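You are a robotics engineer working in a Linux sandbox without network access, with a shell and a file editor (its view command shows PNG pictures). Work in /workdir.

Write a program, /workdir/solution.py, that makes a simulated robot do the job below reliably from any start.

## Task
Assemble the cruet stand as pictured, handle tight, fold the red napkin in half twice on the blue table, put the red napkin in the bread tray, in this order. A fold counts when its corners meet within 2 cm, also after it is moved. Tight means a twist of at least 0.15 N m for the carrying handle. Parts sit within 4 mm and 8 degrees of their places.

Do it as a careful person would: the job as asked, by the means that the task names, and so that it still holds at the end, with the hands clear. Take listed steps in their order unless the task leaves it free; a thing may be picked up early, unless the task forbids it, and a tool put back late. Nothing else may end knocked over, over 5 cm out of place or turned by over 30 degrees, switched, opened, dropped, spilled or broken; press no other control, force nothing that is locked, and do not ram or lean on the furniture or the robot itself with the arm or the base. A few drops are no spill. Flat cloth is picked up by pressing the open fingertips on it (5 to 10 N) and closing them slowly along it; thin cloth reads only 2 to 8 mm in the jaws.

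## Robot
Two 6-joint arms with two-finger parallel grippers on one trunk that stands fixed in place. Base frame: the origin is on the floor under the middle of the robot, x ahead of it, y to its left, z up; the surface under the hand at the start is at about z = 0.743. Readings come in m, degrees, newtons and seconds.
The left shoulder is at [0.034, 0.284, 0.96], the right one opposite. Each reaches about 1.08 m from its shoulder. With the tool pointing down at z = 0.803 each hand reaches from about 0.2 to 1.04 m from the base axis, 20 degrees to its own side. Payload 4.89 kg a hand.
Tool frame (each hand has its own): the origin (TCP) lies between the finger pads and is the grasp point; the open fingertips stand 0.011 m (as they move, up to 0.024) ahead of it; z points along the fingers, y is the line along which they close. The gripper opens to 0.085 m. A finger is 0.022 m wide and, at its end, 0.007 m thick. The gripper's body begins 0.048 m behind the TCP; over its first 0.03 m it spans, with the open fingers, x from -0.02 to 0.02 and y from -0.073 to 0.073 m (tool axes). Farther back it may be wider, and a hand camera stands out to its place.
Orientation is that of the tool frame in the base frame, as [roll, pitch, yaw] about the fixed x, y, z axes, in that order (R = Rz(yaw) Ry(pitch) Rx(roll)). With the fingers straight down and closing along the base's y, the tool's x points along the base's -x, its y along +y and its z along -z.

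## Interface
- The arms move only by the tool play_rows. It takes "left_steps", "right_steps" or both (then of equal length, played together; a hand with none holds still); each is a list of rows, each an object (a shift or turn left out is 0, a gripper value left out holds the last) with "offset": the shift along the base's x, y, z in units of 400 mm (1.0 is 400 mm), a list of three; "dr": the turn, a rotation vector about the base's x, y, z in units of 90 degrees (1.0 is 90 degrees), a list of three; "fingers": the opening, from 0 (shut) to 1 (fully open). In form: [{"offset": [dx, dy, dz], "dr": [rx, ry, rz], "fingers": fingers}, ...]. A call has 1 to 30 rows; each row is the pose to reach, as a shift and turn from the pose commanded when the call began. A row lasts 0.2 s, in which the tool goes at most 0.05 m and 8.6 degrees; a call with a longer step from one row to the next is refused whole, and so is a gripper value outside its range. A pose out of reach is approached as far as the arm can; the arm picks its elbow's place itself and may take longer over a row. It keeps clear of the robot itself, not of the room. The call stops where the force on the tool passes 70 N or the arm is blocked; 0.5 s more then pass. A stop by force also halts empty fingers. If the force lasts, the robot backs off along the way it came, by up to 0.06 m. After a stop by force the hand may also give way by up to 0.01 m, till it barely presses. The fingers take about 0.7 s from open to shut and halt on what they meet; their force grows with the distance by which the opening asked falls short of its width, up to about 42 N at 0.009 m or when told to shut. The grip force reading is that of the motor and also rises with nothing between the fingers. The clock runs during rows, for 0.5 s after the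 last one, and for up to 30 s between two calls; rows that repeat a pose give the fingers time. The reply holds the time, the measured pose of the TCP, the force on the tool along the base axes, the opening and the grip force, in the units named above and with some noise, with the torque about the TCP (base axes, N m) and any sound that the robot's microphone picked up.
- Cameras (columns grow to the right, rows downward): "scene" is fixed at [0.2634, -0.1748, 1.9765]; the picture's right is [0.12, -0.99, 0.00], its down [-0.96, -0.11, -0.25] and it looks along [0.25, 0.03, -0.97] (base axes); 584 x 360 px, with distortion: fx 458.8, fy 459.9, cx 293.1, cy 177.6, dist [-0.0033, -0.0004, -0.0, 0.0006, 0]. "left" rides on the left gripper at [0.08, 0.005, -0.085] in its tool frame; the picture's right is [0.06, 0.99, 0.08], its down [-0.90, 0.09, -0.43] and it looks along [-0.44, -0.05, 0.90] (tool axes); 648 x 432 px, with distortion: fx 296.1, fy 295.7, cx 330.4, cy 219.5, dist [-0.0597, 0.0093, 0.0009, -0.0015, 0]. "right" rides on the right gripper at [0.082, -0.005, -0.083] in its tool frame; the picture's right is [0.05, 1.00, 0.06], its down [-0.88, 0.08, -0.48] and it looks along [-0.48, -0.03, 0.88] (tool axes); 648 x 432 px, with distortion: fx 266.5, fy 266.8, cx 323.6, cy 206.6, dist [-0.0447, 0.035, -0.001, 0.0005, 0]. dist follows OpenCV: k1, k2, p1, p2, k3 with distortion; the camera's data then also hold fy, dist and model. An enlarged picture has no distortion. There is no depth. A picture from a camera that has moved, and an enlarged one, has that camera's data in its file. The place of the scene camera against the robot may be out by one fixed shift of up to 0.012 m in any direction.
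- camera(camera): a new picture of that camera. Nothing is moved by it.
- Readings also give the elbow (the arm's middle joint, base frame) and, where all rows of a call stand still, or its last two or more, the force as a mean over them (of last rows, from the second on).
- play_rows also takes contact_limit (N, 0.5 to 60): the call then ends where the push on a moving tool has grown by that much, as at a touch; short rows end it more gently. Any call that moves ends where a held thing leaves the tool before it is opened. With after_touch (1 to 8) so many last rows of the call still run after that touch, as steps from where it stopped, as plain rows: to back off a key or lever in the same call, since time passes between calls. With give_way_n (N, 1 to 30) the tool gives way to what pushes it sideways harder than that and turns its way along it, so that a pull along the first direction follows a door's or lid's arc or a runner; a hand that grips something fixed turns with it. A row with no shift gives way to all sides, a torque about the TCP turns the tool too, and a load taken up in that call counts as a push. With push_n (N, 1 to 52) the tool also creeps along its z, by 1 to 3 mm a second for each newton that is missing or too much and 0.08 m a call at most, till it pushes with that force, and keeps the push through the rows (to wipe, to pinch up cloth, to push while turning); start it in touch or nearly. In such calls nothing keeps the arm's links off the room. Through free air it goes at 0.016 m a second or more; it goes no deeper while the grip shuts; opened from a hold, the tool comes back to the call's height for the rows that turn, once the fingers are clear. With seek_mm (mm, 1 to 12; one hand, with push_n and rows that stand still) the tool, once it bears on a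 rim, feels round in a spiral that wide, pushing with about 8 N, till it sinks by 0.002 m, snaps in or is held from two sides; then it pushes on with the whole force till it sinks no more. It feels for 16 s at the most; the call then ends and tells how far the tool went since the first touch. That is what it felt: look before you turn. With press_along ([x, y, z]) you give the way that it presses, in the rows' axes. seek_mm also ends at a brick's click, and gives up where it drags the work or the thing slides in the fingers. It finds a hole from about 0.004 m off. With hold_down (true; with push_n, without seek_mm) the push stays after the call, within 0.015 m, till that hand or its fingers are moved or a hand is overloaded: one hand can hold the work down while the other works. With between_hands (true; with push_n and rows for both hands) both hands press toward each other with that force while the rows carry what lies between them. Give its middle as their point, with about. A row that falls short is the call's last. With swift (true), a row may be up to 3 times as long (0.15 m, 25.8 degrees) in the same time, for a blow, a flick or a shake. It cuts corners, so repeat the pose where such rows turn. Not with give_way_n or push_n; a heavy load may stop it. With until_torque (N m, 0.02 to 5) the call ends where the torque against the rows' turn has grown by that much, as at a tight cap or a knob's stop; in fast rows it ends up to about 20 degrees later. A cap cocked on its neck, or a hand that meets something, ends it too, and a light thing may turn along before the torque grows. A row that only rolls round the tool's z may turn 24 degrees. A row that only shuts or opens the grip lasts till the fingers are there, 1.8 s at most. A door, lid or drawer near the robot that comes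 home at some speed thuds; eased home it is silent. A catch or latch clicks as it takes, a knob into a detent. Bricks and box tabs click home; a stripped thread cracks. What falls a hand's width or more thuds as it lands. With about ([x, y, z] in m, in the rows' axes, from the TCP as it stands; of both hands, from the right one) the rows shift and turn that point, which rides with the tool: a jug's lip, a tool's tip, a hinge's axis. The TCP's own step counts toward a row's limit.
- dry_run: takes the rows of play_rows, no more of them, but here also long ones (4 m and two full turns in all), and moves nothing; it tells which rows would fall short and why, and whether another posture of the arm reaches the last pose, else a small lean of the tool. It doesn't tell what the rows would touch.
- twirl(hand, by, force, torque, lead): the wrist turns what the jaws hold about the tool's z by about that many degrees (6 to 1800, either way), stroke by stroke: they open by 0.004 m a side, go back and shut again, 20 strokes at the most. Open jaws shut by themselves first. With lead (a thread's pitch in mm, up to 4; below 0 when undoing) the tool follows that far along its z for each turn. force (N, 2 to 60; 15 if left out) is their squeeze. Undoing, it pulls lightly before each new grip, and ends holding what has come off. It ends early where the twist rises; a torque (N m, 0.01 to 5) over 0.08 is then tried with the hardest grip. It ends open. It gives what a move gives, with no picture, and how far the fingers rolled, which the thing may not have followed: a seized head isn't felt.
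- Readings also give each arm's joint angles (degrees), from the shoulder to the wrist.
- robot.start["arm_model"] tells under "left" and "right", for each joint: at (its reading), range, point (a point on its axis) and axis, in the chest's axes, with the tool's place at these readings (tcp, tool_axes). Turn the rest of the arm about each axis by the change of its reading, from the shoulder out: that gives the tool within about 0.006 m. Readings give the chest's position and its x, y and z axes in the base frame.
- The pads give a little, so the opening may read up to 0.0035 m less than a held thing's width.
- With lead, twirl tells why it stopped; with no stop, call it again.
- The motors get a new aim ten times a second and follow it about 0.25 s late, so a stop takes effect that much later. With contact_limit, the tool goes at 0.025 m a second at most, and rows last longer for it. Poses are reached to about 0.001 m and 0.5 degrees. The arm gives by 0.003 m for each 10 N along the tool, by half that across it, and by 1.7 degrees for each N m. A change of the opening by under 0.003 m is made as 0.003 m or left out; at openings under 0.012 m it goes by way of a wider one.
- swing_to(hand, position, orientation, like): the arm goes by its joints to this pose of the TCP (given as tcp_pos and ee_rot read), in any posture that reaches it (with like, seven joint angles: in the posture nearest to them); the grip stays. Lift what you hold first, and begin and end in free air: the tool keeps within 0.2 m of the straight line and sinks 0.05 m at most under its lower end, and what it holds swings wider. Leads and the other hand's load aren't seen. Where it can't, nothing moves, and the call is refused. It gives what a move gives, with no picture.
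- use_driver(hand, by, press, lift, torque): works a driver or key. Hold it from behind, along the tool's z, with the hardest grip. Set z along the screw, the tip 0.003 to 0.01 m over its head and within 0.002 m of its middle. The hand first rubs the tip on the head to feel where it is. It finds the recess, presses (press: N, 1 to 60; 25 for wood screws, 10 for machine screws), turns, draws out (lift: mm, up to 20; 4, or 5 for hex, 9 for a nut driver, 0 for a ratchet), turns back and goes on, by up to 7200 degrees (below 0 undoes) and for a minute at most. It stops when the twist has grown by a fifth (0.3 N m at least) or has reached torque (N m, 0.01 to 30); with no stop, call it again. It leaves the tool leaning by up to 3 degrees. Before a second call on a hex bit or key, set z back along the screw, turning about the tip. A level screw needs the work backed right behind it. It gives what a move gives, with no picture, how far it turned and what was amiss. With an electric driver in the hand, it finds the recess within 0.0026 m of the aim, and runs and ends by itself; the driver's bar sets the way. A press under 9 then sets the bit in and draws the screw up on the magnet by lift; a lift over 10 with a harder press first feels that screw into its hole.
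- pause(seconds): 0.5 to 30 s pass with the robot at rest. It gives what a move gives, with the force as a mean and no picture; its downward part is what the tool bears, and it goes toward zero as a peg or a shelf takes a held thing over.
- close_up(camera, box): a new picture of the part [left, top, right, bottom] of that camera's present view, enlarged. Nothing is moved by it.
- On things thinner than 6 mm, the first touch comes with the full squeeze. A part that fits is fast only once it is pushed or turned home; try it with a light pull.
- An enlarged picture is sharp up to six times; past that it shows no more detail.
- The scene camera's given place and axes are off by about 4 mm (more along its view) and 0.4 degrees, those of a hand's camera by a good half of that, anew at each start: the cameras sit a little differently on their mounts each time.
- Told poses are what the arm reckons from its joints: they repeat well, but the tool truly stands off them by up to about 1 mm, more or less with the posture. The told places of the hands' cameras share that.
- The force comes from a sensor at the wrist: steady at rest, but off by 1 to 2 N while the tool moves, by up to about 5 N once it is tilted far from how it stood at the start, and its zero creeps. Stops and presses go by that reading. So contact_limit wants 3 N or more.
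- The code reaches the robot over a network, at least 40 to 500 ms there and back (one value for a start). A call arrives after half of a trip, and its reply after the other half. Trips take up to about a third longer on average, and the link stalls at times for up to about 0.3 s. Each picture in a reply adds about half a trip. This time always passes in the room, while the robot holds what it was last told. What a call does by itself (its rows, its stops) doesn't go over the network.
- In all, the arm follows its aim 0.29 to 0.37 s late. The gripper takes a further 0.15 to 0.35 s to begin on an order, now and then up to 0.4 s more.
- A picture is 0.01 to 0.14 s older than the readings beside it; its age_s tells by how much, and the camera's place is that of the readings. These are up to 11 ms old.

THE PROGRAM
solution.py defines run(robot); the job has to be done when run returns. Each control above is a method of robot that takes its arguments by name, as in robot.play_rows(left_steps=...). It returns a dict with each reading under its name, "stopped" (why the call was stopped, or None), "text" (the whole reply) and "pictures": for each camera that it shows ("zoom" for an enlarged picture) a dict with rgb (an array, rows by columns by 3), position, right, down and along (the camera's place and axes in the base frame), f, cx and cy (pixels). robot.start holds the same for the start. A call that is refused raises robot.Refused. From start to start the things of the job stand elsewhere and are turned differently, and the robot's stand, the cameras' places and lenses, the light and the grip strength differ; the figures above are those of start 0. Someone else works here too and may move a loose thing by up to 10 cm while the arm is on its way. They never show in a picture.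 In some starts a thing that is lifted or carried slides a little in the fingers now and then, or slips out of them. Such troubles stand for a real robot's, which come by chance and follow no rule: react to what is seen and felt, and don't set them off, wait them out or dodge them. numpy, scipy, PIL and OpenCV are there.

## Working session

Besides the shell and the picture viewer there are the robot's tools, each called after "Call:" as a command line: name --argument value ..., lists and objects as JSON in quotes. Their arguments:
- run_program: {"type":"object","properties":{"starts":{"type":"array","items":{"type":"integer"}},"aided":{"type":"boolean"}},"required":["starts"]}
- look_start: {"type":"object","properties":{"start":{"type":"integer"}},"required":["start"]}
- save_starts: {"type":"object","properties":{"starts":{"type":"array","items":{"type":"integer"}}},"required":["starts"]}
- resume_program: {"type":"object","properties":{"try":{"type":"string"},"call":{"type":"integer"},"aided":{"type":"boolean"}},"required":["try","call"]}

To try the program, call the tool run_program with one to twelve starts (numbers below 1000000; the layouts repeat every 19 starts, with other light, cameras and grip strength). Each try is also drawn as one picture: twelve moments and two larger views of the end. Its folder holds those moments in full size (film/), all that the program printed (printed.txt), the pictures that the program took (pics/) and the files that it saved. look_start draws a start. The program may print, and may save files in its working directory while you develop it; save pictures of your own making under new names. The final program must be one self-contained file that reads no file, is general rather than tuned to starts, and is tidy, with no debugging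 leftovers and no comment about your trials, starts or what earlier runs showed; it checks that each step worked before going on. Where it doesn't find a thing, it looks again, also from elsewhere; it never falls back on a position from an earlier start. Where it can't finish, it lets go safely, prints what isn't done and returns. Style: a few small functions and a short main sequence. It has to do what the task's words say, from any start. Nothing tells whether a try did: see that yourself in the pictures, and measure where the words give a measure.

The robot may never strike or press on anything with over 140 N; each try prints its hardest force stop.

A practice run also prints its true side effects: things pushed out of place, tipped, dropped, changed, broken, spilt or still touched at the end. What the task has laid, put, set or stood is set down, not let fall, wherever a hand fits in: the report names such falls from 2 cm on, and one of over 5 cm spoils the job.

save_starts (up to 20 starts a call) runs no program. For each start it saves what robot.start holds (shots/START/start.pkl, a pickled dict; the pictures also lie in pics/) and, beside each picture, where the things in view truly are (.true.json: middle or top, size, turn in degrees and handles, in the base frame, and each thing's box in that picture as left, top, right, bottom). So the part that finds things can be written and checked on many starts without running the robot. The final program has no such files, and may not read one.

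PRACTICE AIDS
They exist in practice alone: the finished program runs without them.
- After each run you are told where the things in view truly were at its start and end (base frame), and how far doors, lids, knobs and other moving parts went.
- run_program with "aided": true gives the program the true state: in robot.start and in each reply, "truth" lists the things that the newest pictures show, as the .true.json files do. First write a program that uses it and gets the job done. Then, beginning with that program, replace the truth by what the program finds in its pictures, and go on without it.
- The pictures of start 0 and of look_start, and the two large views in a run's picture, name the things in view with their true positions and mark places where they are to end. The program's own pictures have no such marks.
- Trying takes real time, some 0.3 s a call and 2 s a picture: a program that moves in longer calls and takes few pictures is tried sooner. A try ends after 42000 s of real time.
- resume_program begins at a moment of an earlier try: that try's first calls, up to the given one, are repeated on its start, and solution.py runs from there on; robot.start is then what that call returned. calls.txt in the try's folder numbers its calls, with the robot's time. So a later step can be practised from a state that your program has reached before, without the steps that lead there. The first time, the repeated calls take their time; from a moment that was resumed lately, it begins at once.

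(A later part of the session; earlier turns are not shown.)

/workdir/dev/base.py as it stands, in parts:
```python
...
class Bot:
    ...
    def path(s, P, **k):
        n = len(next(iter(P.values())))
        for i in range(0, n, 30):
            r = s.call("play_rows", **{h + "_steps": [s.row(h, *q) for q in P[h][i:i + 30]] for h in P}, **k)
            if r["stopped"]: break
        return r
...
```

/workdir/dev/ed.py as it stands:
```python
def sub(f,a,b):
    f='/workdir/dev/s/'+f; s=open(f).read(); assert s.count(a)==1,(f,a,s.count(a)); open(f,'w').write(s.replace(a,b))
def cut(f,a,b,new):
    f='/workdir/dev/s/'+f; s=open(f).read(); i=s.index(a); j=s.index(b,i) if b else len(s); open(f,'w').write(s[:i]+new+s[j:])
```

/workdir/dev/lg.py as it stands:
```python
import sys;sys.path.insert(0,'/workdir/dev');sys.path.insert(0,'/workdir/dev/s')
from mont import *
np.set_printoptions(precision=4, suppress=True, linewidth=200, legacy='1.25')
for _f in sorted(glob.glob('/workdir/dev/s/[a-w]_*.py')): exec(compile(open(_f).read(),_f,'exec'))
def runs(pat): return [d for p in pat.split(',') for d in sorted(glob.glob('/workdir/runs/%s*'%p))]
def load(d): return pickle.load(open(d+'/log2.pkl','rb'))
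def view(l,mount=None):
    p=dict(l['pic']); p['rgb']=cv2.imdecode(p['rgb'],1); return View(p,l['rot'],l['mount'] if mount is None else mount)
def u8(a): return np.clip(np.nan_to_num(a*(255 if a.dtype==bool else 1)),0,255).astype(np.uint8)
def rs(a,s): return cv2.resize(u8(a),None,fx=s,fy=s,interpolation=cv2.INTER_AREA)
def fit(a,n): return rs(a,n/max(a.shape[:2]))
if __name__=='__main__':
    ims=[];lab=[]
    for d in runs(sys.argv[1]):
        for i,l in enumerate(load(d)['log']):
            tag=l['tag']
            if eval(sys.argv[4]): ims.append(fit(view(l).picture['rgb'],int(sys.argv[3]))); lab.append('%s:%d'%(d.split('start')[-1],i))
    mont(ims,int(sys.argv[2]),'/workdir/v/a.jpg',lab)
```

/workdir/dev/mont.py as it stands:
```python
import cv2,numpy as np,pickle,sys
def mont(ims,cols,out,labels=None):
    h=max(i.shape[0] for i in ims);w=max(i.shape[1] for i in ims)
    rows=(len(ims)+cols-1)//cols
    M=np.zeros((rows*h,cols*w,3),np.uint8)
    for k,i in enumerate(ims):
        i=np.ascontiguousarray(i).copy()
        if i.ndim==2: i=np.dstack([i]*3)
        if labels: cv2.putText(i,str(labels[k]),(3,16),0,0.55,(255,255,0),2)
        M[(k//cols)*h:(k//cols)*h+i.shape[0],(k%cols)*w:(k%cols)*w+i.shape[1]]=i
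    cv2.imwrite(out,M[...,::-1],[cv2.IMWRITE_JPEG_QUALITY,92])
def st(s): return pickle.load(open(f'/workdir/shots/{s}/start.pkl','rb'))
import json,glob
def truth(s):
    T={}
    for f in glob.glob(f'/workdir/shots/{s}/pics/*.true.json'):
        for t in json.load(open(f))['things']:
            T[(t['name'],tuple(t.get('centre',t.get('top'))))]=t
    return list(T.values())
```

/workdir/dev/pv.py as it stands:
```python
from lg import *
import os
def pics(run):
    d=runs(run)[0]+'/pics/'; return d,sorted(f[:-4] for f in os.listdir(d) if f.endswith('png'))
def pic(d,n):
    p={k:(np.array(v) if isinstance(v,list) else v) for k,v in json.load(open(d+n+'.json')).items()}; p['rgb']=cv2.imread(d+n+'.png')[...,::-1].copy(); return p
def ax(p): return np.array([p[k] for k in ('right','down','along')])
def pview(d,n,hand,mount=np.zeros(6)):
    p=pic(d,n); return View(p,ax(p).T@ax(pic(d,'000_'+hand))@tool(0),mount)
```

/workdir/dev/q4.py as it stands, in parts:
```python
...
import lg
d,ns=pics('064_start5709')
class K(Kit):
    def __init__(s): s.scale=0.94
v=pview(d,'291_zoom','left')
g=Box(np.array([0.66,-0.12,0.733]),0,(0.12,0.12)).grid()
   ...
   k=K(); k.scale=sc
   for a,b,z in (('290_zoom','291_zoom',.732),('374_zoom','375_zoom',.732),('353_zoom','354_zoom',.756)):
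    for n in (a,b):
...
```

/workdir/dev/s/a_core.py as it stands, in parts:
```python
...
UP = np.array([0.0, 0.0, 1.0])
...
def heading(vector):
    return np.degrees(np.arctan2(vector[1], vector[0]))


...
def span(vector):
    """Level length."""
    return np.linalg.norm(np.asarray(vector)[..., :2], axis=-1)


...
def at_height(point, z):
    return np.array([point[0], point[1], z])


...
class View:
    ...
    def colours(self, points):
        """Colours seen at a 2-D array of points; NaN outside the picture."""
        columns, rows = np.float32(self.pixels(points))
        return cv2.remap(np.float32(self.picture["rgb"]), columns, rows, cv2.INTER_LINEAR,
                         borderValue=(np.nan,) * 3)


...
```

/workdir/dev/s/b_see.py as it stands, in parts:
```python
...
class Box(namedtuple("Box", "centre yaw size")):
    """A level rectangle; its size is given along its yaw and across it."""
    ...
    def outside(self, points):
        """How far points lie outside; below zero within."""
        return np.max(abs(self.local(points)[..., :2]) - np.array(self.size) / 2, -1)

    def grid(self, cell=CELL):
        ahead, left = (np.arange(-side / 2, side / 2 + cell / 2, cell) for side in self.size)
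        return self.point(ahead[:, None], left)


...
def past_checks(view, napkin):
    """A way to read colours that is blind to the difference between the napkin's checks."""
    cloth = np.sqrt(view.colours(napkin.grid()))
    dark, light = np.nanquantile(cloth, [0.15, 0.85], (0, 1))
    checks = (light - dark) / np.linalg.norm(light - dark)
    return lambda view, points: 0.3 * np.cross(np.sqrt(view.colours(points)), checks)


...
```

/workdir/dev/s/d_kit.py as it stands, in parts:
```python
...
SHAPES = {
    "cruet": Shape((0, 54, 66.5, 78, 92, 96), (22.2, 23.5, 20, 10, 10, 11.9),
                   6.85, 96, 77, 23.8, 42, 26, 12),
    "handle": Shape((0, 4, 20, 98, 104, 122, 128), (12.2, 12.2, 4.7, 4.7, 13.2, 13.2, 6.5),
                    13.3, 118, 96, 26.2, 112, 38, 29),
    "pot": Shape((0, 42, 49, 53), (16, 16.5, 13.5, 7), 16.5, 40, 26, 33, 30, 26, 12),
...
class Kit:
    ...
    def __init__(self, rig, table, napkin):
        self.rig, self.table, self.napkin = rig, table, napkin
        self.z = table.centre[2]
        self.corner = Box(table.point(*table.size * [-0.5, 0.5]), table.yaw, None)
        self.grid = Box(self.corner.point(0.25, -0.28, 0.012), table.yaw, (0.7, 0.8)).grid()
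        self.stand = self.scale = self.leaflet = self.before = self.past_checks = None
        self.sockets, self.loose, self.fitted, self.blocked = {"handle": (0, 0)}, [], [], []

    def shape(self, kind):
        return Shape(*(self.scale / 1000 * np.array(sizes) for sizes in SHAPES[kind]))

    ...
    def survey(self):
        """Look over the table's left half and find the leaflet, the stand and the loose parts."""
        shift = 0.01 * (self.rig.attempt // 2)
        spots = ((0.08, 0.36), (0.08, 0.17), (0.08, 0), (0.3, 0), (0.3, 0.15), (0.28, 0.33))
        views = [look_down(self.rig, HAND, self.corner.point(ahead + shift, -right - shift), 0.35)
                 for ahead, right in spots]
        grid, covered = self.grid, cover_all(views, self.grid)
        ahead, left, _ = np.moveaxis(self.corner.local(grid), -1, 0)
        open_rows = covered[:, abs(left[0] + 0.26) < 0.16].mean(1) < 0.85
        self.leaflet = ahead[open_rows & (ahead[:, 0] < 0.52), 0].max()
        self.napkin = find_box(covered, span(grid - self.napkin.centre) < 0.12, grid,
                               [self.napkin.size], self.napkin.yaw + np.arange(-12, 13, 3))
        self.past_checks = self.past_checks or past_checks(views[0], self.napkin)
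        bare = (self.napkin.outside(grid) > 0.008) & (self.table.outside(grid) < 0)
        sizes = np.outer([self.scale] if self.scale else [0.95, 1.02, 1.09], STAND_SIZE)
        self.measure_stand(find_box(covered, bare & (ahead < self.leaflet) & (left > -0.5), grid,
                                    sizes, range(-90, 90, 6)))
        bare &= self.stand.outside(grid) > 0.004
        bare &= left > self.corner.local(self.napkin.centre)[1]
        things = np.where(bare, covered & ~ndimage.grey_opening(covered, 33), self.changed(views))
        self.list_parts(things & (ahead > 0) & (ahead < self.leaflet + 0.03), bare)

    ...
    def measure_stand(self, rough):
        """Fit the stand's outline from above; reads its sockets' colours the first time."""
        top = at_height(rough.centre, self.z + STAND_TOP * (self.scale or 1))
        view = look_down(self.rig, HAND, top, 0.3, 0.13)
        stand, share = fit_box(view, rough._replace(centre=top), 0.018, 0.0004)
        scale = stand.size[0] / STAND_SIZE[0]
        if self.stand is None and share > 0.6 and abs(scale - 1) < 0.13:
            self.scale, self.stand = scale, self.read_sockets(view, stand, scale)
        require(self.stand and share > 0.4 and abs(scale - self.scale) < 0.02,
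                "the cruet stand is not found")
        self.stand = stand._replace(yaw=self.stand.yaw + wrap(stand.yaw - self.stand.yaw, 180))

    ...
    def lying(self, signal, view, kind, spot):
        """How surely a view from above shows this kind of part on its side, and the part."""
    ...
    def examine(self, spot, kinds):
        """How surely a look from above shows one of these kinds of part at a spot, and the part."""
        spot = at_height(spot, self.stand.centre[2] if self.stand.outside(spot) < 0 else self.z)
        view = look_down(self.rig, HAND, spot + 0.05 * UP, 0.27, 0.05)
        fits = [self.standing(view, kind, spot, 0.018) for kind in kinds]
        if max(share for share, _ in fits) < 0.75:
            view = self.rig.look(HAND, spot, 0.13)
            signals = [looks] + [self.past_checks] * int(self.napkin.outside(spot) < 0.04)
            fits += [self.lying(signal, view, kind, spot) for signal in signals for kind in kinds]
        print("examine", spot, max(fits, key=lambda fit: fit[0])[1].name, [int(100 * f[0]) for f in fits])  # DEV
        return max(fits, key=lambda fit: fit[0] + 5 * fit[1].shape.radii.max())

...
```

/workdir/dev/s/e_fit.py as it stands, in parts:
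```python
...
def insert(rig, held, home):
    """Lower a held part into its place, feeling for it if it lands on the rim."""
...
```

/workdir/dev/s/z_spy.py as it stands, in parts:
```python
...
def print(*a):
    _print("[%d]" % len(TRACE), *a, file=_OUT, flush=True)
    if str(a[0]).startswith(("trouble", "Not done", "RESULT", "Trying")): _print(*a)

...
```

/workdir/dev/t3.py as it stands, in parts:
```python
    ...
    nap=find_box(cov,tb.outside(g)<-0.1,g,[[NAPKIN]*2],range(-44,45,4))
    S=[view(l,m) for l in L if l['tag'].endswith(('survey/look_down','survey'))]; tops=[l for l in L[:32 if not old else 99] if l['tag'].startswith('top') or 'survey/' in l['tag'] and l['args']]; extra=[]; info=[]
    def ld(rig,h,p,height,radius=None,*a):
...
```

```bash
cd /workdir && cat runs/065_start1901/out.txt; cat > dev/q6.py <<'E'
from lg import *
D=load(runs('065_start1901')[0])
for i,l in enumerate(D['log']):
    if l['call']>250 and 'examine' in l['tag'] and l['args'][1]==0.05: print(i,l['call'],l['tag'][-28:],l['args'][0][:2].round(3),end=' | ' if i%2 else '\n')
last=None
for i,t in enumerate(D['trace']):
    c=t['truth'].get('red napkin'); 
    k=str(np.round(c[0]['own_corners'][0],3))+str([x['centre'] for x in t['truth'].get('cork stopper',[]) if x['centre'][1]<0.08])
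    if k!=last and '[]' not in k: print(i,t['who'][-40:],k); last=k
E
cd dev && python q6.py | cut -c1-400 | head -70
```

```text
[49] examine [0.7247 0.2611 0.7344] vinegar cruet [90, 42, 33, 21]
[51] examine [0.8962 0.3465 0.7344] oil cruet [87, 37, 31, 19]
[53] examine [0.6445 0.3584 0.7344] paprika pot [-10, -10, 100, 27]
[55] examine [0.6618 0.1375 0.7344] salt pot [-10, -10, 100, 25]
[57] examine [0.5851 0.2226 0.7344] cork [-10, -10, -10, 90]
[59] examine [0.7337 0.1327 0.7344] cork [-10, -10, -10, 90]
[61] examine [0.8174 0.3796 0.7344] handle [-10, 90, -10, 19]
[61] [('paprika pot', array([0.6441, 0.3586, 0.7344]), array([0., 0., 1.])), ('salt pot', array([0.6613, 0.1384, 0.7344]), array([0., 0., 1.])), ('vinegar cruet', array([0.722 , 0.2601, 0.7344]), array([0., 0., 1.])), ('cork', array([0.5845, 0.2224, 0.7344]), array([0., 0., 1.])), ('cork', array([0.7332, 0.1331, 0.7344]), array([0., 0., 1.])), ('handle', array([0.8167, 0.379 , 0.7344]), array([0., 0., 1.])), ('oil cruet', array([0.8934, 0.3443, 0.7344]), array([0., 0., 1.]))] Box(centre=array([0.8562, 0.2085, 0.7604]), yaw=-5.834719272510292, size=array([0.1305, 0.1582]))
[63] examine [0.8934 0.3443 0.7344] oil cruet [90]
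[63] ('oil cruet', 0, 0, 0, array([0.015]), 0.015)
[74] examine [0.5845 0.2224 0.7344] cork [90]
[74] ('cork', 0, 0, 0, array([0.015]), 0.015)
[82] RESULT dropped oil cruet at call 82
[99] examine [0.7227 0.2612 0.7344] vinegar cruet [90, 37, 38, 25]
[101] examine [0.6445 0.3584 0.7344] paprika pot [-10, -10, 100, 35]
[103] examine [0.6618 0.1375 0.7344] salt pot [-10, -10, 100, 21]
[105] examine [0.7337 0.1327 0.7344] cork [-10, -10, -10, 90]
[107] examine [0.8174 0.3796 0.7344] handle [-10, 90, -10, 15]
[110] examine [ 0.7166 -0.0468  0.7344] oil cruet [-10, 31, -10, 35, 74, 46, 61, 44, 77, 54, 50, 47]
[113] examine [0.6555 0.0297 0.7344] vinegar cruet [56, 35, -10, 44, 54, 46, 39, 51, 54, 56, 39, 42]
[116] examine [ 0.6983 -0.004   0.7344] oil cruet [-10, 31, 22, -10, 87, 46, 63, 56, 82, 45, 50, 48]
[119] examine [0.7211 0.0171 0.7344] handle [-10, 15, -10, 35, 59, 56, 59, 45, 51, 60, 44, 42]
[122] examine [0.6528 0.0098 0.7344] salt pot [52, 46, -10, 48, 63, 56, 34, 53, 48, 56, 64, 36]
[125] examine [ 0.7135 -0.0747  0.7344] cork [-10, 40, -10, 33, 54, 56, 53, 56, 51, 45, 50, 61]
[128] examine [ 0.7589 -0.0404  0.7344] salt pot [-10, 17, -10, -10, 57, 38, 58, -7, 55, 48, 67, -7]
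[131] examine [ 0.6403 -0.1539  0.7344] salt pot [-10, 25, -10, 35, 5, 38, 53, -7, 5, 45, 58, 47]
[134] examine [ 0.6195 -0.2251  0.7344] handle [-10, 33, -10, 40, 60, 67, 44, 37, 43, 52, 44, 42]
[134] [('paprika pot', array([0.6443, 0.3586, 0.7344]), array([0., 0., 1.])), ('salt pot', array([0.6609, 0.1384, 0.7344]), array([0., 0., 1.])), ('vinegar cruet', array([0.7221, 0.2599, 0.7344]), array([0., 0., 1.])), ('cork', array([0.7329, 0.1331, 0.7344]), array([0., 0., 1.])), ('handle', array([0.8166, 0.3791, 0.7344]), array([0., 0., 1.])), ('oil cruet', array([0.7497, 0.0037, 0.7573]), array([-0.71, -0.7 ,  0.01])), ('cork', array([ 0.7324, -0.0929,  0.7402]), array([-0.9 ,  0.36,  0.26]))] Box(centre=array([0.8565, 0.2087, 0.7601]), yaw=-5.787648484719349, size=array([0.1308, 0.1585]))
[136] examine [0.8166 0.3791 0.7344] handle [90]
[136] ('handle', 0, 0, 0, array([0.015]), 0.015)
[140] carry 0.057577715860799294
[144] short [ 0.0002 -0.0001 -0.0003] [0.2, -2.1, 1.5]
[145] pushed [ 0.0001 -0.0001 -0.0003] [0.1, -3.7, 6.4] 
[146] stroke 150.0526710908639 [0.01, 0.21, 0.01] None
[152] stroke 289.886482588335 [0.06, 0.31, 0.01] None
[158] stroke 289.98237311095664 [0.01, 0.25, 0.01] None
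[164] stroke 289.7745927340401 [0.07, 0.22, 0.08] None
[170] stroke 16.399604894930235 [0.04, -0.06, -0.1] stopped in row 5 (left hand): the torque grew by the amount asked; the commanded pose is now the measured one
[177] seated handle handle 0.9 [-0.0005 -0.0004  0.    ]
[180] examine [ 0.7201 -0.0255  0.7344] oil cruet [-10, 80, 82]
[180] stand_up oil cruet 0.02738566529797556 0.04590634411298816 -45.0 44.5
[192] examine [0.6608 0.2096 0.7344] oil cruet [90]
[192] ('oil cruet', 0, 30, 30, array([0.015]), 0.015)
[196] carry 0.16571106874686248
[200] short [ 0.0002 -0.0001  0.0002] [0.1, 0.0, 2.0]
[201] pushed [ 0.0001 -0.0001  0.0002] [0.2, 0.0, 3.4] 
[208] seated oil cruet oil cruet 0.9 [-0.0005 -0.001   0.    ]
[210] examine [0.7221 0.2599 0.7344] vinegar cruet [90]
[210] ('vinegar cruet', 0, -40, -40, array([0.015]), 0.015)
[214] carry 0.16571106874686248
[218] short [-0.0002 -0.0006  0.0002] [-0.4, -0.3, 1.1]
[219] pushed [-0.0003 -0.0003  0.0001] [-0.8, -0.8, 4.5] 
[226] seated vinegar cruet vinegar cruet 0.9 [-0.0005 -0.0008  0.    ]
[228] examine [0.6609 0.1384 0.7344] salt pot [100]
[228] ('salt pot', 12, -10, -10, array([0.015]), 0.015)
[232] carry 0.045711068746862704
[236] short [ 0.0006 -0.0004  0.    ] [-0.1, -0.3, 0.6]
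[237] pushed [0.0006 0.0002 0.    ] [-0.4, -0.5, 4.0] 
[244] seated salt pot salt pot 1.0 [-0.0001  0.      0.    ]
[246] examine [0.6443 0.3586 0.7344] paprika pot [100]
[246] ('paprika pot', 12, 0, 0, array([0.015]), 0.015)
[250] carry 0.045711068746862704
[254] short [-0.0001  0.0002 -0.0004] [0.0, -0.7, 1.8]
[255] pushed [-0.0004  0.0001 -0.0004] [-0.5, -0.5, 4.6] 
[262] seated paprika pot paprika pot 1.0 [-0.001  -0.0002  0.    ]
[264] seated oil cruet oil cruet 0.9 [-0.0008 -0.0005  0.    ]
[266] examine [0.7329 0.1331 0.7344] cork [90]
[266] ('cork', 0, 20, 20, array([0.015]), 0.015)
[270] carry 0.1667998240254296
[274] short [ 0.0007 -0.0002  0.0024] [-0.3, -0.7, 0.6]
[275] pushed [ 0.0009 -0.0001  0.0023] [-1.7, -0.2, 7.2] 
[282] cork -7.528101368337037e-05 snap
[286] seated vinegar cruet vinegar cruet 0.9 [-0.0009 -0.0013  0.    ]
[289] examine [ 0.7174 -0.0868  0.7344] cork [37, 58, 62]
[289] stand_up cork 0.026836221668228202 0.020371077545591205 25.000000000000004 -50.0
[296] Trying again: the cork is not in the fingers
[312] examine [0.8681 0.1915 0.7601] handle [-10, 90, 31, 37]
[315] examine [0.8517 0.2341 0.7601] handle [-10, 58, -10, 25, 54, 48, 53, 34]
[318] examine [0.8496 0.1802 0.7601] handle [-10, 46, -10, 33, 5, 65, 42, 40]
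[321] examine [0.8788 0.2091 0.7601] oil cruet [-10, 33, -10, 25, 68, 43, 44, 51]
[324] examine [0.6534 0.0258 0.7344] salt pot [54, 42, -10, 48, 59, 52, 44, 54, 52, 46, 63, 54]
[327] examine [0.8901 0.1906 0.7601] vinegar cruet [35, 37, 47, 21, 70, 62, 45, 47]
[330] examine [0.8389 0.1626 0.7601] vinegar cruet [-10, -10, 56, 25, 65, 52, 45, 34]
[332] examine [0.8234 0.2773 0.7601] salt pot [-10, 37, 100, 23]
[335] examine [0.6482 0.046  0.7344] cork [48, 31, -10, 44, 54, 52, 50, 59, 52, 59, 49, 47]
[337] examine [0.82   0.1913 0.7601] paprika pot [-10, -10, 90, 29]
[340] examine [0.9076 0.1799 0.7601] vinegar cruet [-10, 40, 42, 35, 70, 56, 63, 45]
[343] examine [0.9225 0.2514 0.7601] oil cruet [-10, 44, 17, -10, 66, 63, 53, 56]
[346] examine [ 0.6194 -0.2271  0.7344] handle [-10, 25, -10, 46, 49, 54, -2, 37, 55, 57, -2, 37]
[349] examine [ 0.6403 -0.1539  0.7344] salt pot [-10, 35, -10, 40, 5, 54, 53, -7, 5, 42, 55, 44]
[349] [] Box(centre=array([0.8565, 0.2082, 0.7601]), yaw=-5.808190002001376, size=array([0.1307, 0.1585]))
[351] seated vinegar cruet vinegar cruet 0.9 [-0.0005 -0.0003  0.    ]
[351] Trying again: the cork is not found
[367] examine [0.8721 0.1913 0.7601] handle [-10, 85, 33, 33]
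[369] examine [0.8575 0.2279 0.7601] handle [-10, 87, -10, 21]
[371] examine [0.8356 0.1807 0.7601] paprika pot [-10, 40, 100, 33]
[374] examine [0.6532 0.0198 0.7344] salt pot [56, 33, -10, 44, 57, 56, 44, 53, 49, 46, 66, 45]
[377] examine [0.892  0.1905 0.7601] vinegar cruet [40, 42, 49, 33, 71, 52, 47, 47]
[379] examine [0.8378 0.2367 0.7601] salt pot [-10, 37, 100, 21]
[382] examine [0.8768 0.2111 0.7601] vinegar cruet [-10, 25, -10, 17, 54, 49, 52, 51]
[385] examine [0.8935 0.2785 0.7601] handle [35, 37, 19, 31, 41, 63, 61, 50]
[388] examine [0.65   0.0419 0.7344] handle [56, 29, -10, 46, 54, 52, 47, 50, 52, 57, 38, 54]
[390] examine [0.8234 0.2773 0.7601] salt pot [-10, -10, 93, 23]
[393] examine [0.9206 0.2554 0.7601] oil cruet [48, -10, -10, -10, 59, 57, -2, 54]
[396] examine [0.8556 0.1799 0.7601] salt pot [-10, 40, -10, 29, 54, 59, 61, 40]
[399] examine [0.9113 0.1717 0.7601] handle [-10, 35, 49, -10, 63, 63, 61, 44]
[402] examine [ 0.6235 -0.2253  0.7344] paprika pot [-10, 23, -10, 46, 43, 54, 58, 44, 57, 54, 53, 37]
[402] [] Box(centre=array([0.8567, 0.2083, 0.7601]), yaw=-5.806244304050346, size=array([0.1306, 0.1583]))
[404] seated vinegar cruet vinegar cruet 0.9 [-0.0006 -0.0003  0.    ]
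[404] Trying again: the cork is not found
[420] examine [0.8721 0.1933 0.7601] handle [-10, 87, -10, 46]
[422] examine [0.8356 0.1807 0.7601] paprika pot [-10, 40, 97, 29]
[425] examine [0.8596 0.2298 0.7601] salt pot [-10, 37, -10, 23, 45, 49, 52, 47]
[428] examine [0.894  0.1904 0.7601] vinegar cruet [35, 42, -10, 27, 66, 52, 53, 58]
[431] examine [0.6532 0.0198 0.7344] salt pot [56, 42, -10, 50, 52, 56, 52, 51, 51, 46, 59, 48]
[433] examine [0.8398 0.2366 0.7601] salt pot [-10, -10, 100, 21]
[436] examine [0.8557 0.1819 0.7601] salt pot [-10, 42, -10, 29, 55, 49, 64, 45]
[439] examine [0.8769 0.2131 0.7601] vinegar cruet [-10, 33, -10, 19, 63, 54, 63, 47]
[442] examine [0.65   0.0419 0.7344] handle [56, 33, -10, 46, 55, 57, 49, 56, 51, 59, 45, 53]
[445] examine [0.8255 0.2792 0.7601] salt pot [-10, -10, -10, 31, 46, 60, 69, 54]
[448] examine [0.9096 0.1778 0.7601] vinegar cruet [-10, 35, 42, 27, 71, 62, 61, 39]
[451] examine [ 0.6194 -0.2271  0.7344] handle [-10, 29, -10, 40, 5, 56, -2, 39, 55, 56, -2, 42]
[454] examine [ 0.6423 -0.1539  0.7344] handle [-10, 21, -10, 40, 5, 62, 56, 54, 5, 56, 55, 51]
[456] examine [0.8347 0.1567 0.7601] paprika pot [-10, -10, 100, 33]
[456] [] Box(centre=array([0.8568, 0.2087, 0.7601]), yaw=-5.7602642229250955, size=array([0.1306, 0.1583]))
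[458] seated vinegar cruet vinegar cruet 0.9 [-0.0011 -0.0013  0.    ]
[458] Trying again: the cork is not found
[474] examine [0.8701 0.1934 0.7601] handle [-10, 90, -10, 40]
[476] examine [0.8437 0.2344 0.7601] salt pot [-10, 46, 79, 23]
[479] examine [0.8901 0.1926 0.7601] vinegar cruet [40, 37, -10, 33, 71, 56, 56, 44]
[482] examine [0.8935 0.2785 0.7601] salt pot [40, 27, 38, 37, 46, 59, 61, 29]
[485] examine [0.6511 0.0179 0.7344] handle [52, 37, -10, 35, 59, 60, 49, 36, 52, 45, 42, 47]
[487] examine [0.8635 0.2277 0.7601] handle [-10, 87, -10, 25]
[490] examine [0.65   0.0419 0.7344] handle [54, 23, -10, 52, 52, 62, 38, 53, 54, 54, 47, 50]
[493] examine [0.9135 0.2777 0.7601] salt pot [33, 31, -10, 35, 37, 59, 63, 40]
[496] examine [0.9127 0.1557 0.7601] handle [-10, 46, 28, 29, 65, 76, 55, 34]
[499] examine [0.9221 0.2434 0.7601] oil cruet [-10, 33, 24, 42, 66, 60, 56, 36]
[501] examine [0.8393 0.2747 0.7601] salt pot [-10, 35, 90, 29]
[503] examine [0.8357 0.1827 0.7601] paprika pot [-10, -10, 95, 23]
[506] examine [0.8789 0.213  0.7601] vinegar cruet [-10, 25, -10, 33, 63, 42, 41, 44]
[509] examine [ 0.6235 -0.2253  0.7344] vinegar cruet [-10, 27, -10, 40, 5, 54, 44, 28, 55, 54, 42, 40]
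[509] [] Box(centre=array([0.8569, 0.2089, 0.7601]), yaw=-5.774107309110513, size=array([0.1306, 0.1583]))
[511] seated vinegar cruet vinegar cruet 0.9 [-0.001  -0.0013  0.    ]
[511] Trying again: the cork is not found
[527] examine [0.8722 0.1953 0.7601] handle [-10, 90, -10, 31]
[529] examine [0.8615 0.2277 0.7601] handle [-10, 90, -10, 17]
[532] examine [0.892  0.1905 0.7601] handle [44, 37, 38, 21, 62, 63, 47, 40]
[535] examine [0.9094 0.2759 0.7601] oil cruet [37, 33, 40, 35, 66, 56, 56, 50]
[538] examine [0.6511 0.0179 0.7344] vinegar cruet [58, 35, -10, 35, 55, 54, 41, 39, 57, 46, 45, -7]
[540] examine [0.8417 0.2345 0.7601] salt pot [-10, -10, 83, 25]
[543] examine [0.8895 0.2787 0.7601] salt pot [35, 23, 28, 44, 51, 52, 61, 45]
[546] examine [0.6499 0.0399 0.7344] handle [54, 33, -10, 50, 54, 60, 42, 54, 57, 54, 38, 47]
[548] examine [0.8392 0.2727 0.7601] salt pot [-10, 46, 93, 21]
[551] examine [0.8596 0.1798 0.7601] vinegar cruet [-10, 42, 38, 23, 63, 62, 55, 48]
[554] examine [0.9105 0.1498 0.7601] handle [27, 37, 33, 25, 68, 68, 49, 56]
[557] examine [0.9223 0.2474 0.7601] salt pot [-10, 40, 17, 31, 60, 63, 64, 56]
[559] examine [0.8337 0.1828 0.7601] paprika pot [-10, -10, 90, 31]
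[562] examine [0.879  0.215  0.7601] oil cruet [-10, 37, -10, 27, 68, 51, 45, 56]
[562] [] Box(centre=array([0.8566, 0.2084, 0.7601]), yaw=-5.806793916959671, size=array([0.1308, 0.1585]))
[564] seated vinegar cruet vinegar cruet 0.9 [-0.0007 -0.0015  0.    ]
[564] Not done: the cork is not found
78 266 ork/locate/examine/look_down [0.733 0.133]
80 288 ork/locate/examine/look_down [ 0.717 -0.087]
89 312 list_parts/examine/look_down [0.868 0.191] | 90 314 list_parts/examine/look_down [0.852 0.234]
92 317 list_parts/examine/look_down [0.85 0.18]
94 320 list_parts/examine/look_down [0.879 0.209]
96 323 list_parts/examine/look_down [0.653 0.026]
98 326 list_parts/examine/look_down [0.89  0.191]
100 329 list_parts/examine/look_down [0.839 0.163]
102 332 list_parts/examine/look_down [0.823 0.277]
103 334 list_parts/examine/look_down [0.648 0.046] | 105 337 list_parts/examine/look_down [0.82  0.191] | 106 339 list_parts/examine/look_down [0.908 0.18 ]
108 342 list_parts/examine/look_down [0.922 0.251]
110 345 list_parts/examine/look_down [ 0.619 -0.227]
112 348 list_parts/examine/look_down [ 0.64  -0.154]
122 367 list_parts/examine/look_down [0.872 0.191]
123 369 list_parts/examine/look_down [0.857 0.228] | 124 371 list_parts/examine/look_down [0.836 0.181]
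125 373 list_parts/examine/look_down [0.653 0.02 ] | 127 376 list_parts/examine/look_down [0.892 0.191] | 129 379 list_parts/examine/look_down [0.838 0.237] | 130 381 list_parts/examine/look_down [0.877 0.211]
132 384 list_parts/examine/look_down [0.894 0.279]
134 387 list_parts/examine/look_down [0.65  0.042]
136 390 list_parts/examine/look_down [0.823 0.277]
137 392 list_parts/examine/look_down [0.921 0.255] | 139 395 list_parts/examine/look_down [0.856 0.18 ] | 141 398 list_parts/examine/look_down [0.911 0.172] | 143 401 list_parts/examine/look_down [ 0.624 -0.225] | 153 420 list_parts/examine/look_down [0.872 0.193] | 154 422 list_parts/examine/look_down [0.836 0.181]
155 424 list_parts/examine/look_down [0.86 0.23] | 157 427 list_parts/examine/look_down [0.894 0.19 ] | 159 430 list_parts/examine/look_down [0.653 0.02 ] | 161 433 list_parts/examine/look_down [0.84  0.237] | 162 435 list_parts/examine/look_down [0.856 0.182]
164 438 list_parts/examine/look_down [0.877 0.213]
166 441 list_parts/examine/look_down [0.65  0.042]
168 444 list_parts/examine/look_down [0.825 0.279]
170 447 list_parts/examine/look_down [0.91  0.178]
172 450 list_parts/examine/look_down [ 0.619 -0.227]
174 453 list_parts/examine/look_down [ 0.642 -0.154]
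176 456 list_parts/examine/look_down [0.835 0.157]
185 474 list_parts/examine/look_down [0.87  0.193] | 186 476 list_parts/examine/look_down [0.844 0.234]
187 478 list_parts/examine/look_down [0.89  0.193] | 189 481 list_parts/examine/look_down [0.894 0.279] | 191 484 list_parts/examine/look_down [0.651 0.018] | 193 487 list_parts/examine/look_down [0.863 0.228] | 194 489 list_parts/examine/look_down [0.65  0.042]
196 492 list_parts/examine/look_down [0.913 0.278]
198 495 list_parts/examine/look_down [0.913 0.156]
200 498 list_parts/examine/look_down [0.922 0.243]
202 501 list_parts/examine/look_down [0.839 0.275]
203 503 list_parts/examine/look_down [0.836 0.183] | 204 505 list_parts/examine/look_down [0.879 0.213]
206 508 list_parts/examine/look_down [ 0.624 -0.225]
216 527 list_parts/examine/look_down [0.872 0.195]
217 529 list_parts/examine/look_down [0.861 0.228] | 218 531 list_parts/examine/look_down [0.892 0.191]
220 534 list_parts/examine/look_down [0.909 0.276]
222 537 list_parts/examine/look_down [0.651 0.018]
224 540 list_parts/examine/look_down [0.842 0.235]
225 542 list_parts/examine/look_down [0.89  0.279] | 227 545 list_parts/examine/look_down [0.65 0.04] | 229 548 list_parts/examine/look_down [0.839 0.273] | 230 550 list_parts/examine/look_down [0.86 0.18]
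232 553 list_parts/examine/look_down [0.91 0.15]
234 556 list_parts/examine/look_down [0.922 0.247]
236 559 list_parts/examine/look_down [0.834 0.183]
237 561 list_parts/examine/look_down [0.879 0.215] | 78 play [0.61  0.073 0.735][[0.658, 0.023, 0.796]]
79 play [0.61  0.073 0.735][[0.664, 0.026, 0.78]]
80 grip [0.61  0.073 0.735][[0.656, 0.024, 0.744]]
```

```bash
cd /workdir && python dev/lg.py 065_start1901 3 420 "i in (96,97,81)"
```

```text
(no output)
```

View /workdir/v/a.jpg

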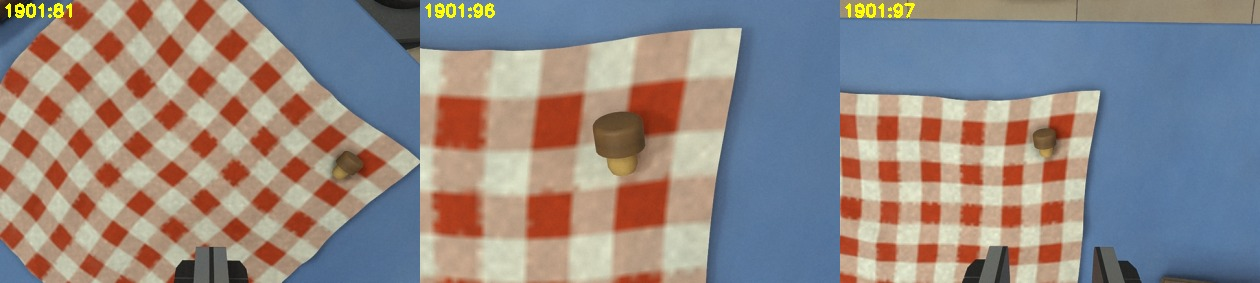

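```bash
cd /workdir && cat > dev/q7.py <<'E'
from lg import *
import pickle
C=[]
for r in runs('065_'):
    D=load(r); L=D['log']
    sv=[l for l in L if l['tag'].endswith('survey/look_down')][0]
    n=sv['truth']['red napkin'][0]; K=np.array(n['own_corners']); nap=Box(K.mean(0),heading(K[3]-K[0]),np.array([.323,.323]))
    sc=max(sv['truth']['cruet stand'][0]['size'][:2])/.16
    for i,l in enumerate(L):
        if 'examine' in l['tag'] and len(l['args'])>1 and l['args'][1]==0.13:
            spot=l['args'][0]; T=[(k,np.array(t['centre'])) for k,v in l['truth'].items() for t in v if k.split()[-1] in('cruet','pot','stopper','handle')]
            k,c=min(T,key=lambda t:span(t[1]-spot))
            C.append(dict(run=r[-4:],i=i,l=l,zoom=L[i-1],sv=sv,nap=nap,scale=sc,spot=spot,near=k,centre=c,on=nap.outside(spot)<0.04))
pickle.dump(C,open('napcases.pkl','wb'))
ims=[];lab=[];seen=set()
for c in C:
    if c['on'] and span(c['centre']-c['spot'])<0.02 and (c['run'],c['near']) not in seen:
        seen.add((c['run'],c['near']))
        f=past_checks(view(c['sv']),c['nap']); g=Box(c['spot']+0.01*UP,0,(.1,.1)).grid(0.0005); v=view(c['l'])
        s=f(v,g); s=s-np.nanmedian(s,(0,1)); ims.append(np.hstack([u8(v.colours(g)),u8(128+150*s)])); lab.append(c['run']+' '+c['near'])
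mont(ims,3,'/workdir/v/a.jpg',lab); print(len(C))
E
cd dev && python q7.py
```

```text
110
```

View /workdir/v/a.jpg

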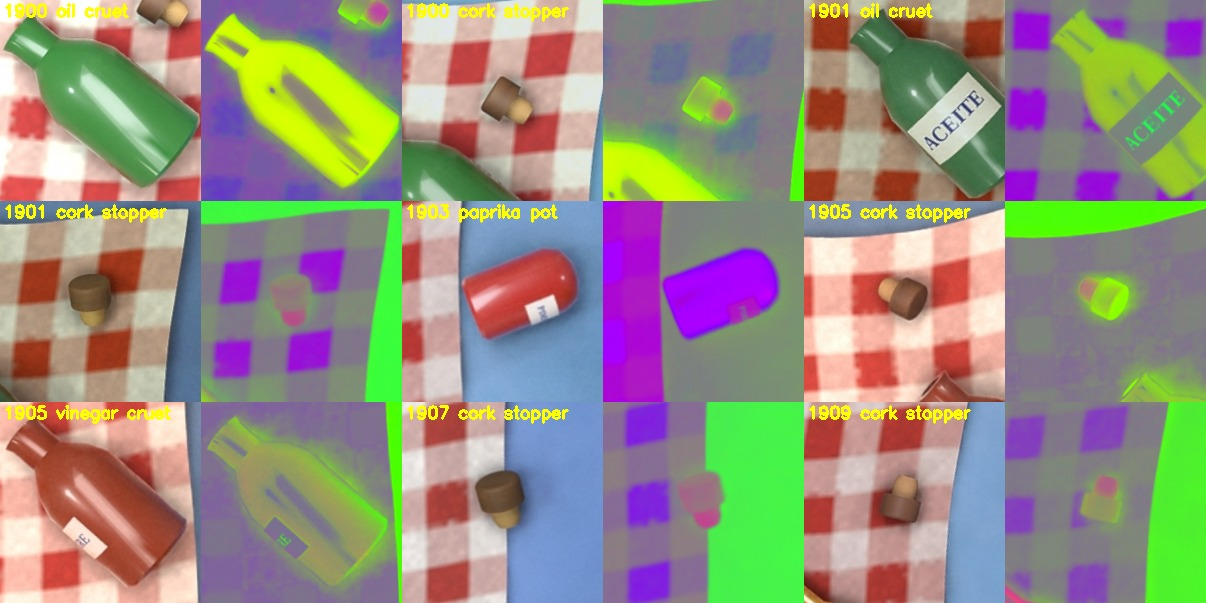

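```bash
cd /workdir/dev && cat > /tmp/e.py <<'E'
import sys; sys.path.insert(0,'/workdir/dev')
from ed import *
sub('b_see.py','''    dark, light = np.nanquantile(cloth, [0.15, 0.85], (0, 1))
    checks = (light - dark) / np.linalg.norm(light - dark)
''','''    steps = np.nan_to_num(cloth[8:, 8:] - cloth[:-8, :-8])
    steps = steps[steps[..., 1] > 3]
    checks = np.median(steps / np.linalg.norm(steps, axis=1, keepdims=True), 0)
''')
sub('d_kit.py',' = self.past_checks = None',' = None')
sub('d_kit.py','''        self.past_checks = self.past_checks or past_checks(views[0], self.napkin)
''','')
sub('d_kit.py','''            signals = [looks] + [self.past_checks] * int(self.napkin.outside(spot) < 0.04)
''','''            on_napkin = self.napkin.outside(spot) < 0.03
            signals = [looks, past_checks(view, self.napkin)] if on_napkin else [looks]
''')
E
python /tmp/e.py; sed -i "s/past_checks(view(c\['sv'\])/past_checks(view(c['l'])/" q7.py; python q7.py; cat > q8.py <<'E'
from lg import *
class K(Kit):
    def __init__(s,sc): s.scale=sc
for c in pickle.load(open('napcases.pkl','rb')):
    if not c['on']: continue
    k=K(c['scale']); v=view(c['l']); f=past_checks(v,c['nap'])
    r=[k.lying(s,v,kind,c['spot']) for s in (looks,f) for kind in SHAPES]
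    print(c['run'],c['i'],c['near'],int(1000*span(c['centre']-c['spot'])),[int(100*s) for s,_ in r],[int(1000*span(p.foot+p.axis*p.shape.levels[-1]/2-c['centre'])) for _,p in r[4:]])
E
python q8.py
```

```text
110
1900 43 oil cruet 3 [88, 41, 55, 25, 90, 47, 52, 36] [1, 22, 26, 13]
1900 45 cork stopper 3 [61, 57, 48, 72, 52, 46, 33, 70] [28, 62, 23, 1]
1900 50 oil cruet 8 [94, 52, 55, 36, 90, 54, 52, 32] [1, 9, 26, 14]
1900 65 cork stopper 2 [60, 49, 50, 73, 46, 44, 37, 72] [48, 51, 17, 1]
1900 90 cork stopper 5 [49, 55, 41, 70, 35, 11, 34, 72] [24, 50, 18, 1]
1900 122 cork stopper 2 [51, 49, 33, 73, 43, 49, 31, 72] [22, 51, 18, 1]
1900 147 cork stopper 3 [47, 58, 45, 72, 43, 44, 33, 72] [34, 51, 17, 1]
1901 43 oil cruet 14 [69, 52, 48, 58, 73, 46, 45, 54] [1, 28, 24, 23]
1901 45 cork stopper 5 [44, 48, 41, 45, 43, 58, 45, 50] [20, 49, 35, 6]
1901 47 oil cruet 32 [90, 63, 61, 56, 87, 54, 38, 56] [2, 17, 6, 19]
1901 49 oil cruet 49 [63, 51, 66, 37, 69, 57, 64, 54] [36, 19, 30, 34]
1901 51 cork stopper 14 [52, 46, 53, 59, 48, 52, 48, 54] [19, 47, 17, 8]
1901 53 oil cruet 42 [51, 51, 56, 56, 41, 48, 56, -7] [20, 16, 18, 40]
1901 55 oil cruet 44 [55, 58, 56, 67, 46, 48, 67, 47] [25, 19, 24, 26]
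1901 57 oil cruet 142 [68, 52, 53, 45, 51, 57, 41, 29] [171, 184, 172, 143]
1901 59 oil cruet 215 [5, 52, 41, 34, 49, 44, 53, 40] [207, 238, 213, 234]
1901 64 oil cruet 8 [82, 51, 61, 59, 79, 52, 53, 58] [1, 35, 28, 16]
1901 81 cork stopper 126 [57, 54, 61, 62, 37, 41, 41, 26] [121, 119, 105, 134]
1901 97 cork stopper 3 [54, 63, 44, 54, 58, 54, 42, 56] [18, 47, 34, 7]
1901 104 cork stopper 23 [52, 55, 45, 47, 43, 48, 47, 56] [21, 40, 35, 6]
1901 111 cork stopper 253 [5, 54, 50, 37, 51, 54, 58, 54] [227, 285, 248, 268]
1901 113 cork stopper 178 [5, 40, 61, 43, 46, 49, 41, 31] [204, 213, 154, 166]
1901 126 cork stopper 5 [49, 55, 52, 48, 51, 44, 45, 75] [20, 47, 35, 1]
1901 135 cork stopper 18 [55, 58, 53, 51, 55, 52, 44, 56] [18, 47, 35, 7]
1901 144 cork stopper 251 [5, 69, 44, 37, 51, 44, 47, 48] [250, 285, 249, 268]
1901 160 cork stopper 5 [51, 63, 47, 47, 48, 57, 44, 70] [18, 47, 33, 1]
1901 167 cork stopper 18 [52, 57, 45, 58, 57, 55, 48, 50] [17, 47, 35, 6]
1901 173 cork stopper 253 [49, 55, 50, 37, 49, 44, 48, 51] [225, 283, 249, 269]
1901 175 cork stopper 178 [5, 54, 59, 54, 63, 52, 39, 36] [148, 214, 155, 167]
1901 192 cork stopper 7 [55, 58, 52, 37, 43, 12, 52, 59] [19, 46, 36, 8]
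1901 195 cork stopper 18 [55, 58, 52, 54, 48, 57, 52, 48] [18, 46, 36, 5]
1901 207 cork stopper 251 [54, 74, 44, 34, 46, 52, 48, 53] [228, 285, 249, 268]
1901 223 cork stopper 7 [5, 62, 45, 36, 51, 49, 53, 62] [18, 48, 34, 8]
1901 228 cork stopper 17 [51, 54, 48, 50, 52, 49, 45, 58] [17, 47, 35, 7]
1903 39 paprika pot 10 [26, 48, 94, 34, 33, 48, 89, -7] [30, 39, 0, 17]
1903 58 paprika pot 3 [34, 56, 94, 59, 42, 44, 85, -7] [34, 61, 0, 15]
1905 43 vinegar cruet 34 [92, 51, 46, 49, 84, 54, 54, 57] [1, 65, 36, 44]
1905 45 cork stopper 3 [56, 41, 49, 84, 48, 51, 48, 87] [36, 47, 22, 2]
1905 53 vinegar cruet 6 [93, 51, 68, 56, 93, 41, 63, 49] [1, 31, 25, 21]
1905 72 cork stopper 3 [4, 51, 53, 82, 34, 10, 35, 85] [32, 46, 18, 2]
1905 86 cork stopper 2 [68, 52, 43, 85, 48, 10, 48, 88] [38, 47, 22, 2]
1907 45 cork stopper 0 [43, 56, 53, 88, 37, 52, 34, 83] [15, 55, 16, 1]
1907 67 cork stopper 4 [40, 56, 68, 85, 31, 50, 28, 83] [16, 55, 16, 1]
1909 43 carrying handle 47 [54, 76, -3, 38, 39, 78, 37, 51] [46, 1, 36, 50]
1909 45 cork stopper 1 [48, 56, 48, 68, 50, 45, 48, 84] [37, 46, 16, 1]
1909 47 carrying handle 46 [58, 78, 53, 53, 42, 82, 43, 48] [41, 1, 37, 50]
1909 67 cork stopper 3 [53, 53, 48, 70, 45, 53, 43, 85] [19, 51, 16, 2]
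```

View /workdir/v/a.jpg

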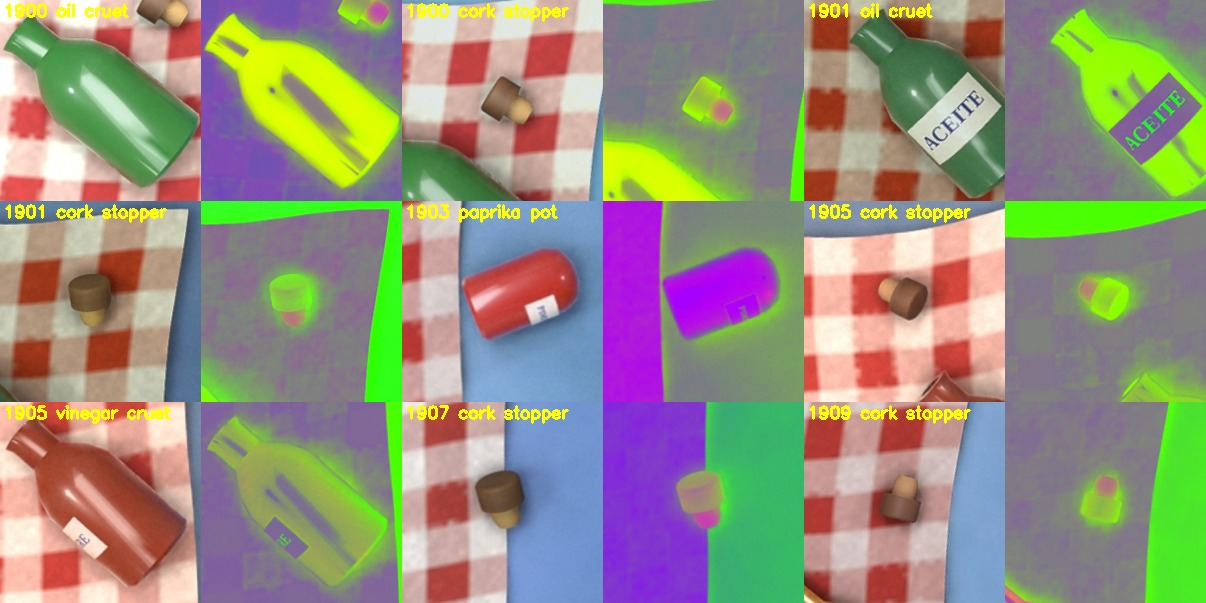

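```bash
cd /workdir/dev && cat > q9.py <<'E'
from lg import *
from pv import *
class K(Kit):
    def __init__(s,sc): s.scale=sc
def pc(view,napkin,a,b):
    cloth = np.sqrt(view.colours(napkin.grid()))
    steps = np.nan_to_num(cloth[8:, 8:] - cloth[:-8, :-8])
    checks = np.median(steps[steps[..., 1] > 3], 0)
    axes=np.linalg.qr(np.c_[checks,np.nanmedian(cloth,(0,1))],'complete')[0]
    return lambda view, points: np.sqrt(view.colours(points))@axes*[0,a,b]
W=[(.3,.3),(.2,.6),(.3,.9),(.15,.9),(.4,1.5)]
C=pickle.load(open('napcases.pkl','rb'))
d,_=pics('064_start5709')
for n in ('291_zoom','375_zoom'):
    v=pview(d,n,'left'); C.append(dict(run='5709',i=n,v=v,on=True,scale=.945,nap=Box(np.array([.7385,-.1755,.733]),-3,np.array([.323,.323])),spot=at_height(v.eye,.732),near='cork stopper',centre=np.array([.6105,-.024,.742])))
for c in C:
    if not c['on']: continue
    k=K(c['scale']); v=c.get('v') or view(c['l']); dist=span(c['centre']-c['spot'])
    kind='cork' if 'cork' in c['near'] or dist>.1 else c['near'].split()[-1]
    r=[k.lying(pc(v,c['nap'],*w),v,kind,c['spot']) for w in W]
    print(c['run'],c['i'],kind,int(1000*dist),[int(100*s) for s,_ in r],[int(1000*span(p.foot+p.axis*p.shape.levels[-1]/2-c['centre'])) for _,p in r])
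E
python q9.py
```

```text
1900 43 cruet 3 [90, 90, 86, 93, 93] [1, 2, 1, 2, 2]
1900 45 cork 3 [70, 72, 72, 73, 72] [1, 1, 1, 1, 1]
1900 50 cruet 8 [90, 93, 93, 88, 91] [1, 2, 2, 1, 1]
1900 65 cork 2 [72, 72, 72, 72, 72] [1, 1, 1, 1, 1]
1900 90 cork 5 [72, 72, 72, 73, 70] [1, 1, 1, 2, 2]
1900 122 cork 2 [72, 72, 72, 72, 72] [1, 1, 1, 1, 1]
1900 147 cork 3 [72, 72, 72, 73, 72] [1, 1, 1, 1, 1]
1901 43 cruet 14 [73, 76, 76, 74, 74] [1, 1, 1, 1, 1]
1901 45 cork 5 [56, 78, 78, 79, 78] [4, 1, 1, 1, 1]
1901 47 cruet 32 [88, 88, 87, 88, 85] [2, 2, 3, 3, 3]
1901 49 cruet 49 [69, 68, 57, 65, 66] [36, 34, 29, 31, 36]
1901 51 cork 14 [56, 79, 78, 83, 81] [8, 1, 1, 1, 1]
1901 53 cruet 42 [41, 38, 51, 44, 52] [20, 11, 20, 11, 17]
1901 55 cruet 44 [46, 49, 52, 58, 54] [25, 26, 26, 30, 31]
1901 57 cork 142 [26, 26, 28, 34, 48] [162, 162, 144, 161, 143]
1901 59 cork 215 [40, 53, 61, 56, 64] [234, 232, 232, 232, 233]
1901 64 cruet 8 [79, 74, 80, 76, 79] [1, 1, 3, 1, 3]
1901 81 cork 126 [26, 36, 48, 42, 51] [134, 120, 120, 120, 120]
1901 97 cork 3 [56, 78, 78, 79, 78] [7, 1, 1, 1, 1]
1901 104 cork 23 [54, 70, 50, 75, 48] [6, 1, 6, 1, 7]
1901 111 cork 253 [54, 43, 56, 59, 51] [268, 262, 268, 269, 269]
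1901 113 cork 178 [26, 6, 40, 40, 37] [166, 166, 167, 168, 166]
1901 126 cork 5 [76, 81, 81, 81, 79] [1, 1, 1, 1, 1]
1901 135 cork 18 [56, 79, 79, 79, 78] [7, 1, 1, 1, 1]
1901 144 cork 251 [43, 43, 48, 54, 48] [268, 270, 268, 269, 268]
1901 160 cork 5 [70, 78, 76, 79, 78] [1, 1, 1, 1, 1]
1901 167 cork 18 [50, 79, 79, 81, 79] [6, 1, 1, 1, 1]
1901 173 cork 253 [50, 53, 58, 51, 58] [268, 268, 268, 268, 268]
1901 175 cork 178 [33, 22, 50, 28, 43] [167, 171, 171, 169, 180]
1901 192 cork 7 [59, 81, 81, 78, 79] [8, 1, 1, 1, 1]
1901 195 cork 18 [48, 81, 81, 81, 81] [5, 1, 1, 1, 1]
1901 207 cork 251 [51, 53, 58, 54, 54] [269, 268, 268, 268, 269]
1901 223 cork 7 [64, 81, 81, 81, 81] [8, 1, 1, 1, 1]
1901 228 cork 17 [59, 79, 79, 79, 79] [7, 1, 1, 1, 1]
1903 39 pot 10 [89, 71, 68, 69, 64] [0, 0, 0, 0, 0]
1903 58 pot 3 [86, 66, 68, 68, 58] [0, 0, 0, 2, 0]
1905 43 cruet 34 [84, 79, 79, 79, 84] [1, 1, 1, 0, 1]
1905 45 cork 3 [88, 92, 92, 92, 92] [2, 2, 2, 2, 2]
1905 53 cruet 6 [93, 90, 90, 78, 87] [1, 1, 1, 1, 1]
1905 72 cork 3 [87, 92, 92, 92, 92] [2, 2, 2, 2, 2]
1905 86 cork 2 [88, 90, 90, 90, 90] [2, 2, 2, 2, 2]
1907 45 cork 0 [85, 85, 83, 85, 85] [1, 1, 1, 1, 1]
1907 67 cork 4 [83, 85, 85, 85, 83] [1, 1, 1, 1, 1]
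1909 43 handle 47 [79, 10, 79, 62, 79] [1, 1, 0, 1, 1]
1909 45 cork 1 [82, 79, 79, 74, 78] [1, 2, 2, 1, 2]
1909 47 handle 46 [82, 87, 79, 59, 79] [1, 2, 2, 2, 2]
1909 67 cork 3 [85, 78, 76, 82, 74] [2, 2, 2, 3, 2]
5709 291_zoom cork 4 [75, 81, 81, 78, 75] [1, 0, 0, 0, 0]
5709 375_zoom cork 1 [75, 75, 73, 76, 71] [1, 1, 1, 1, 1]
```

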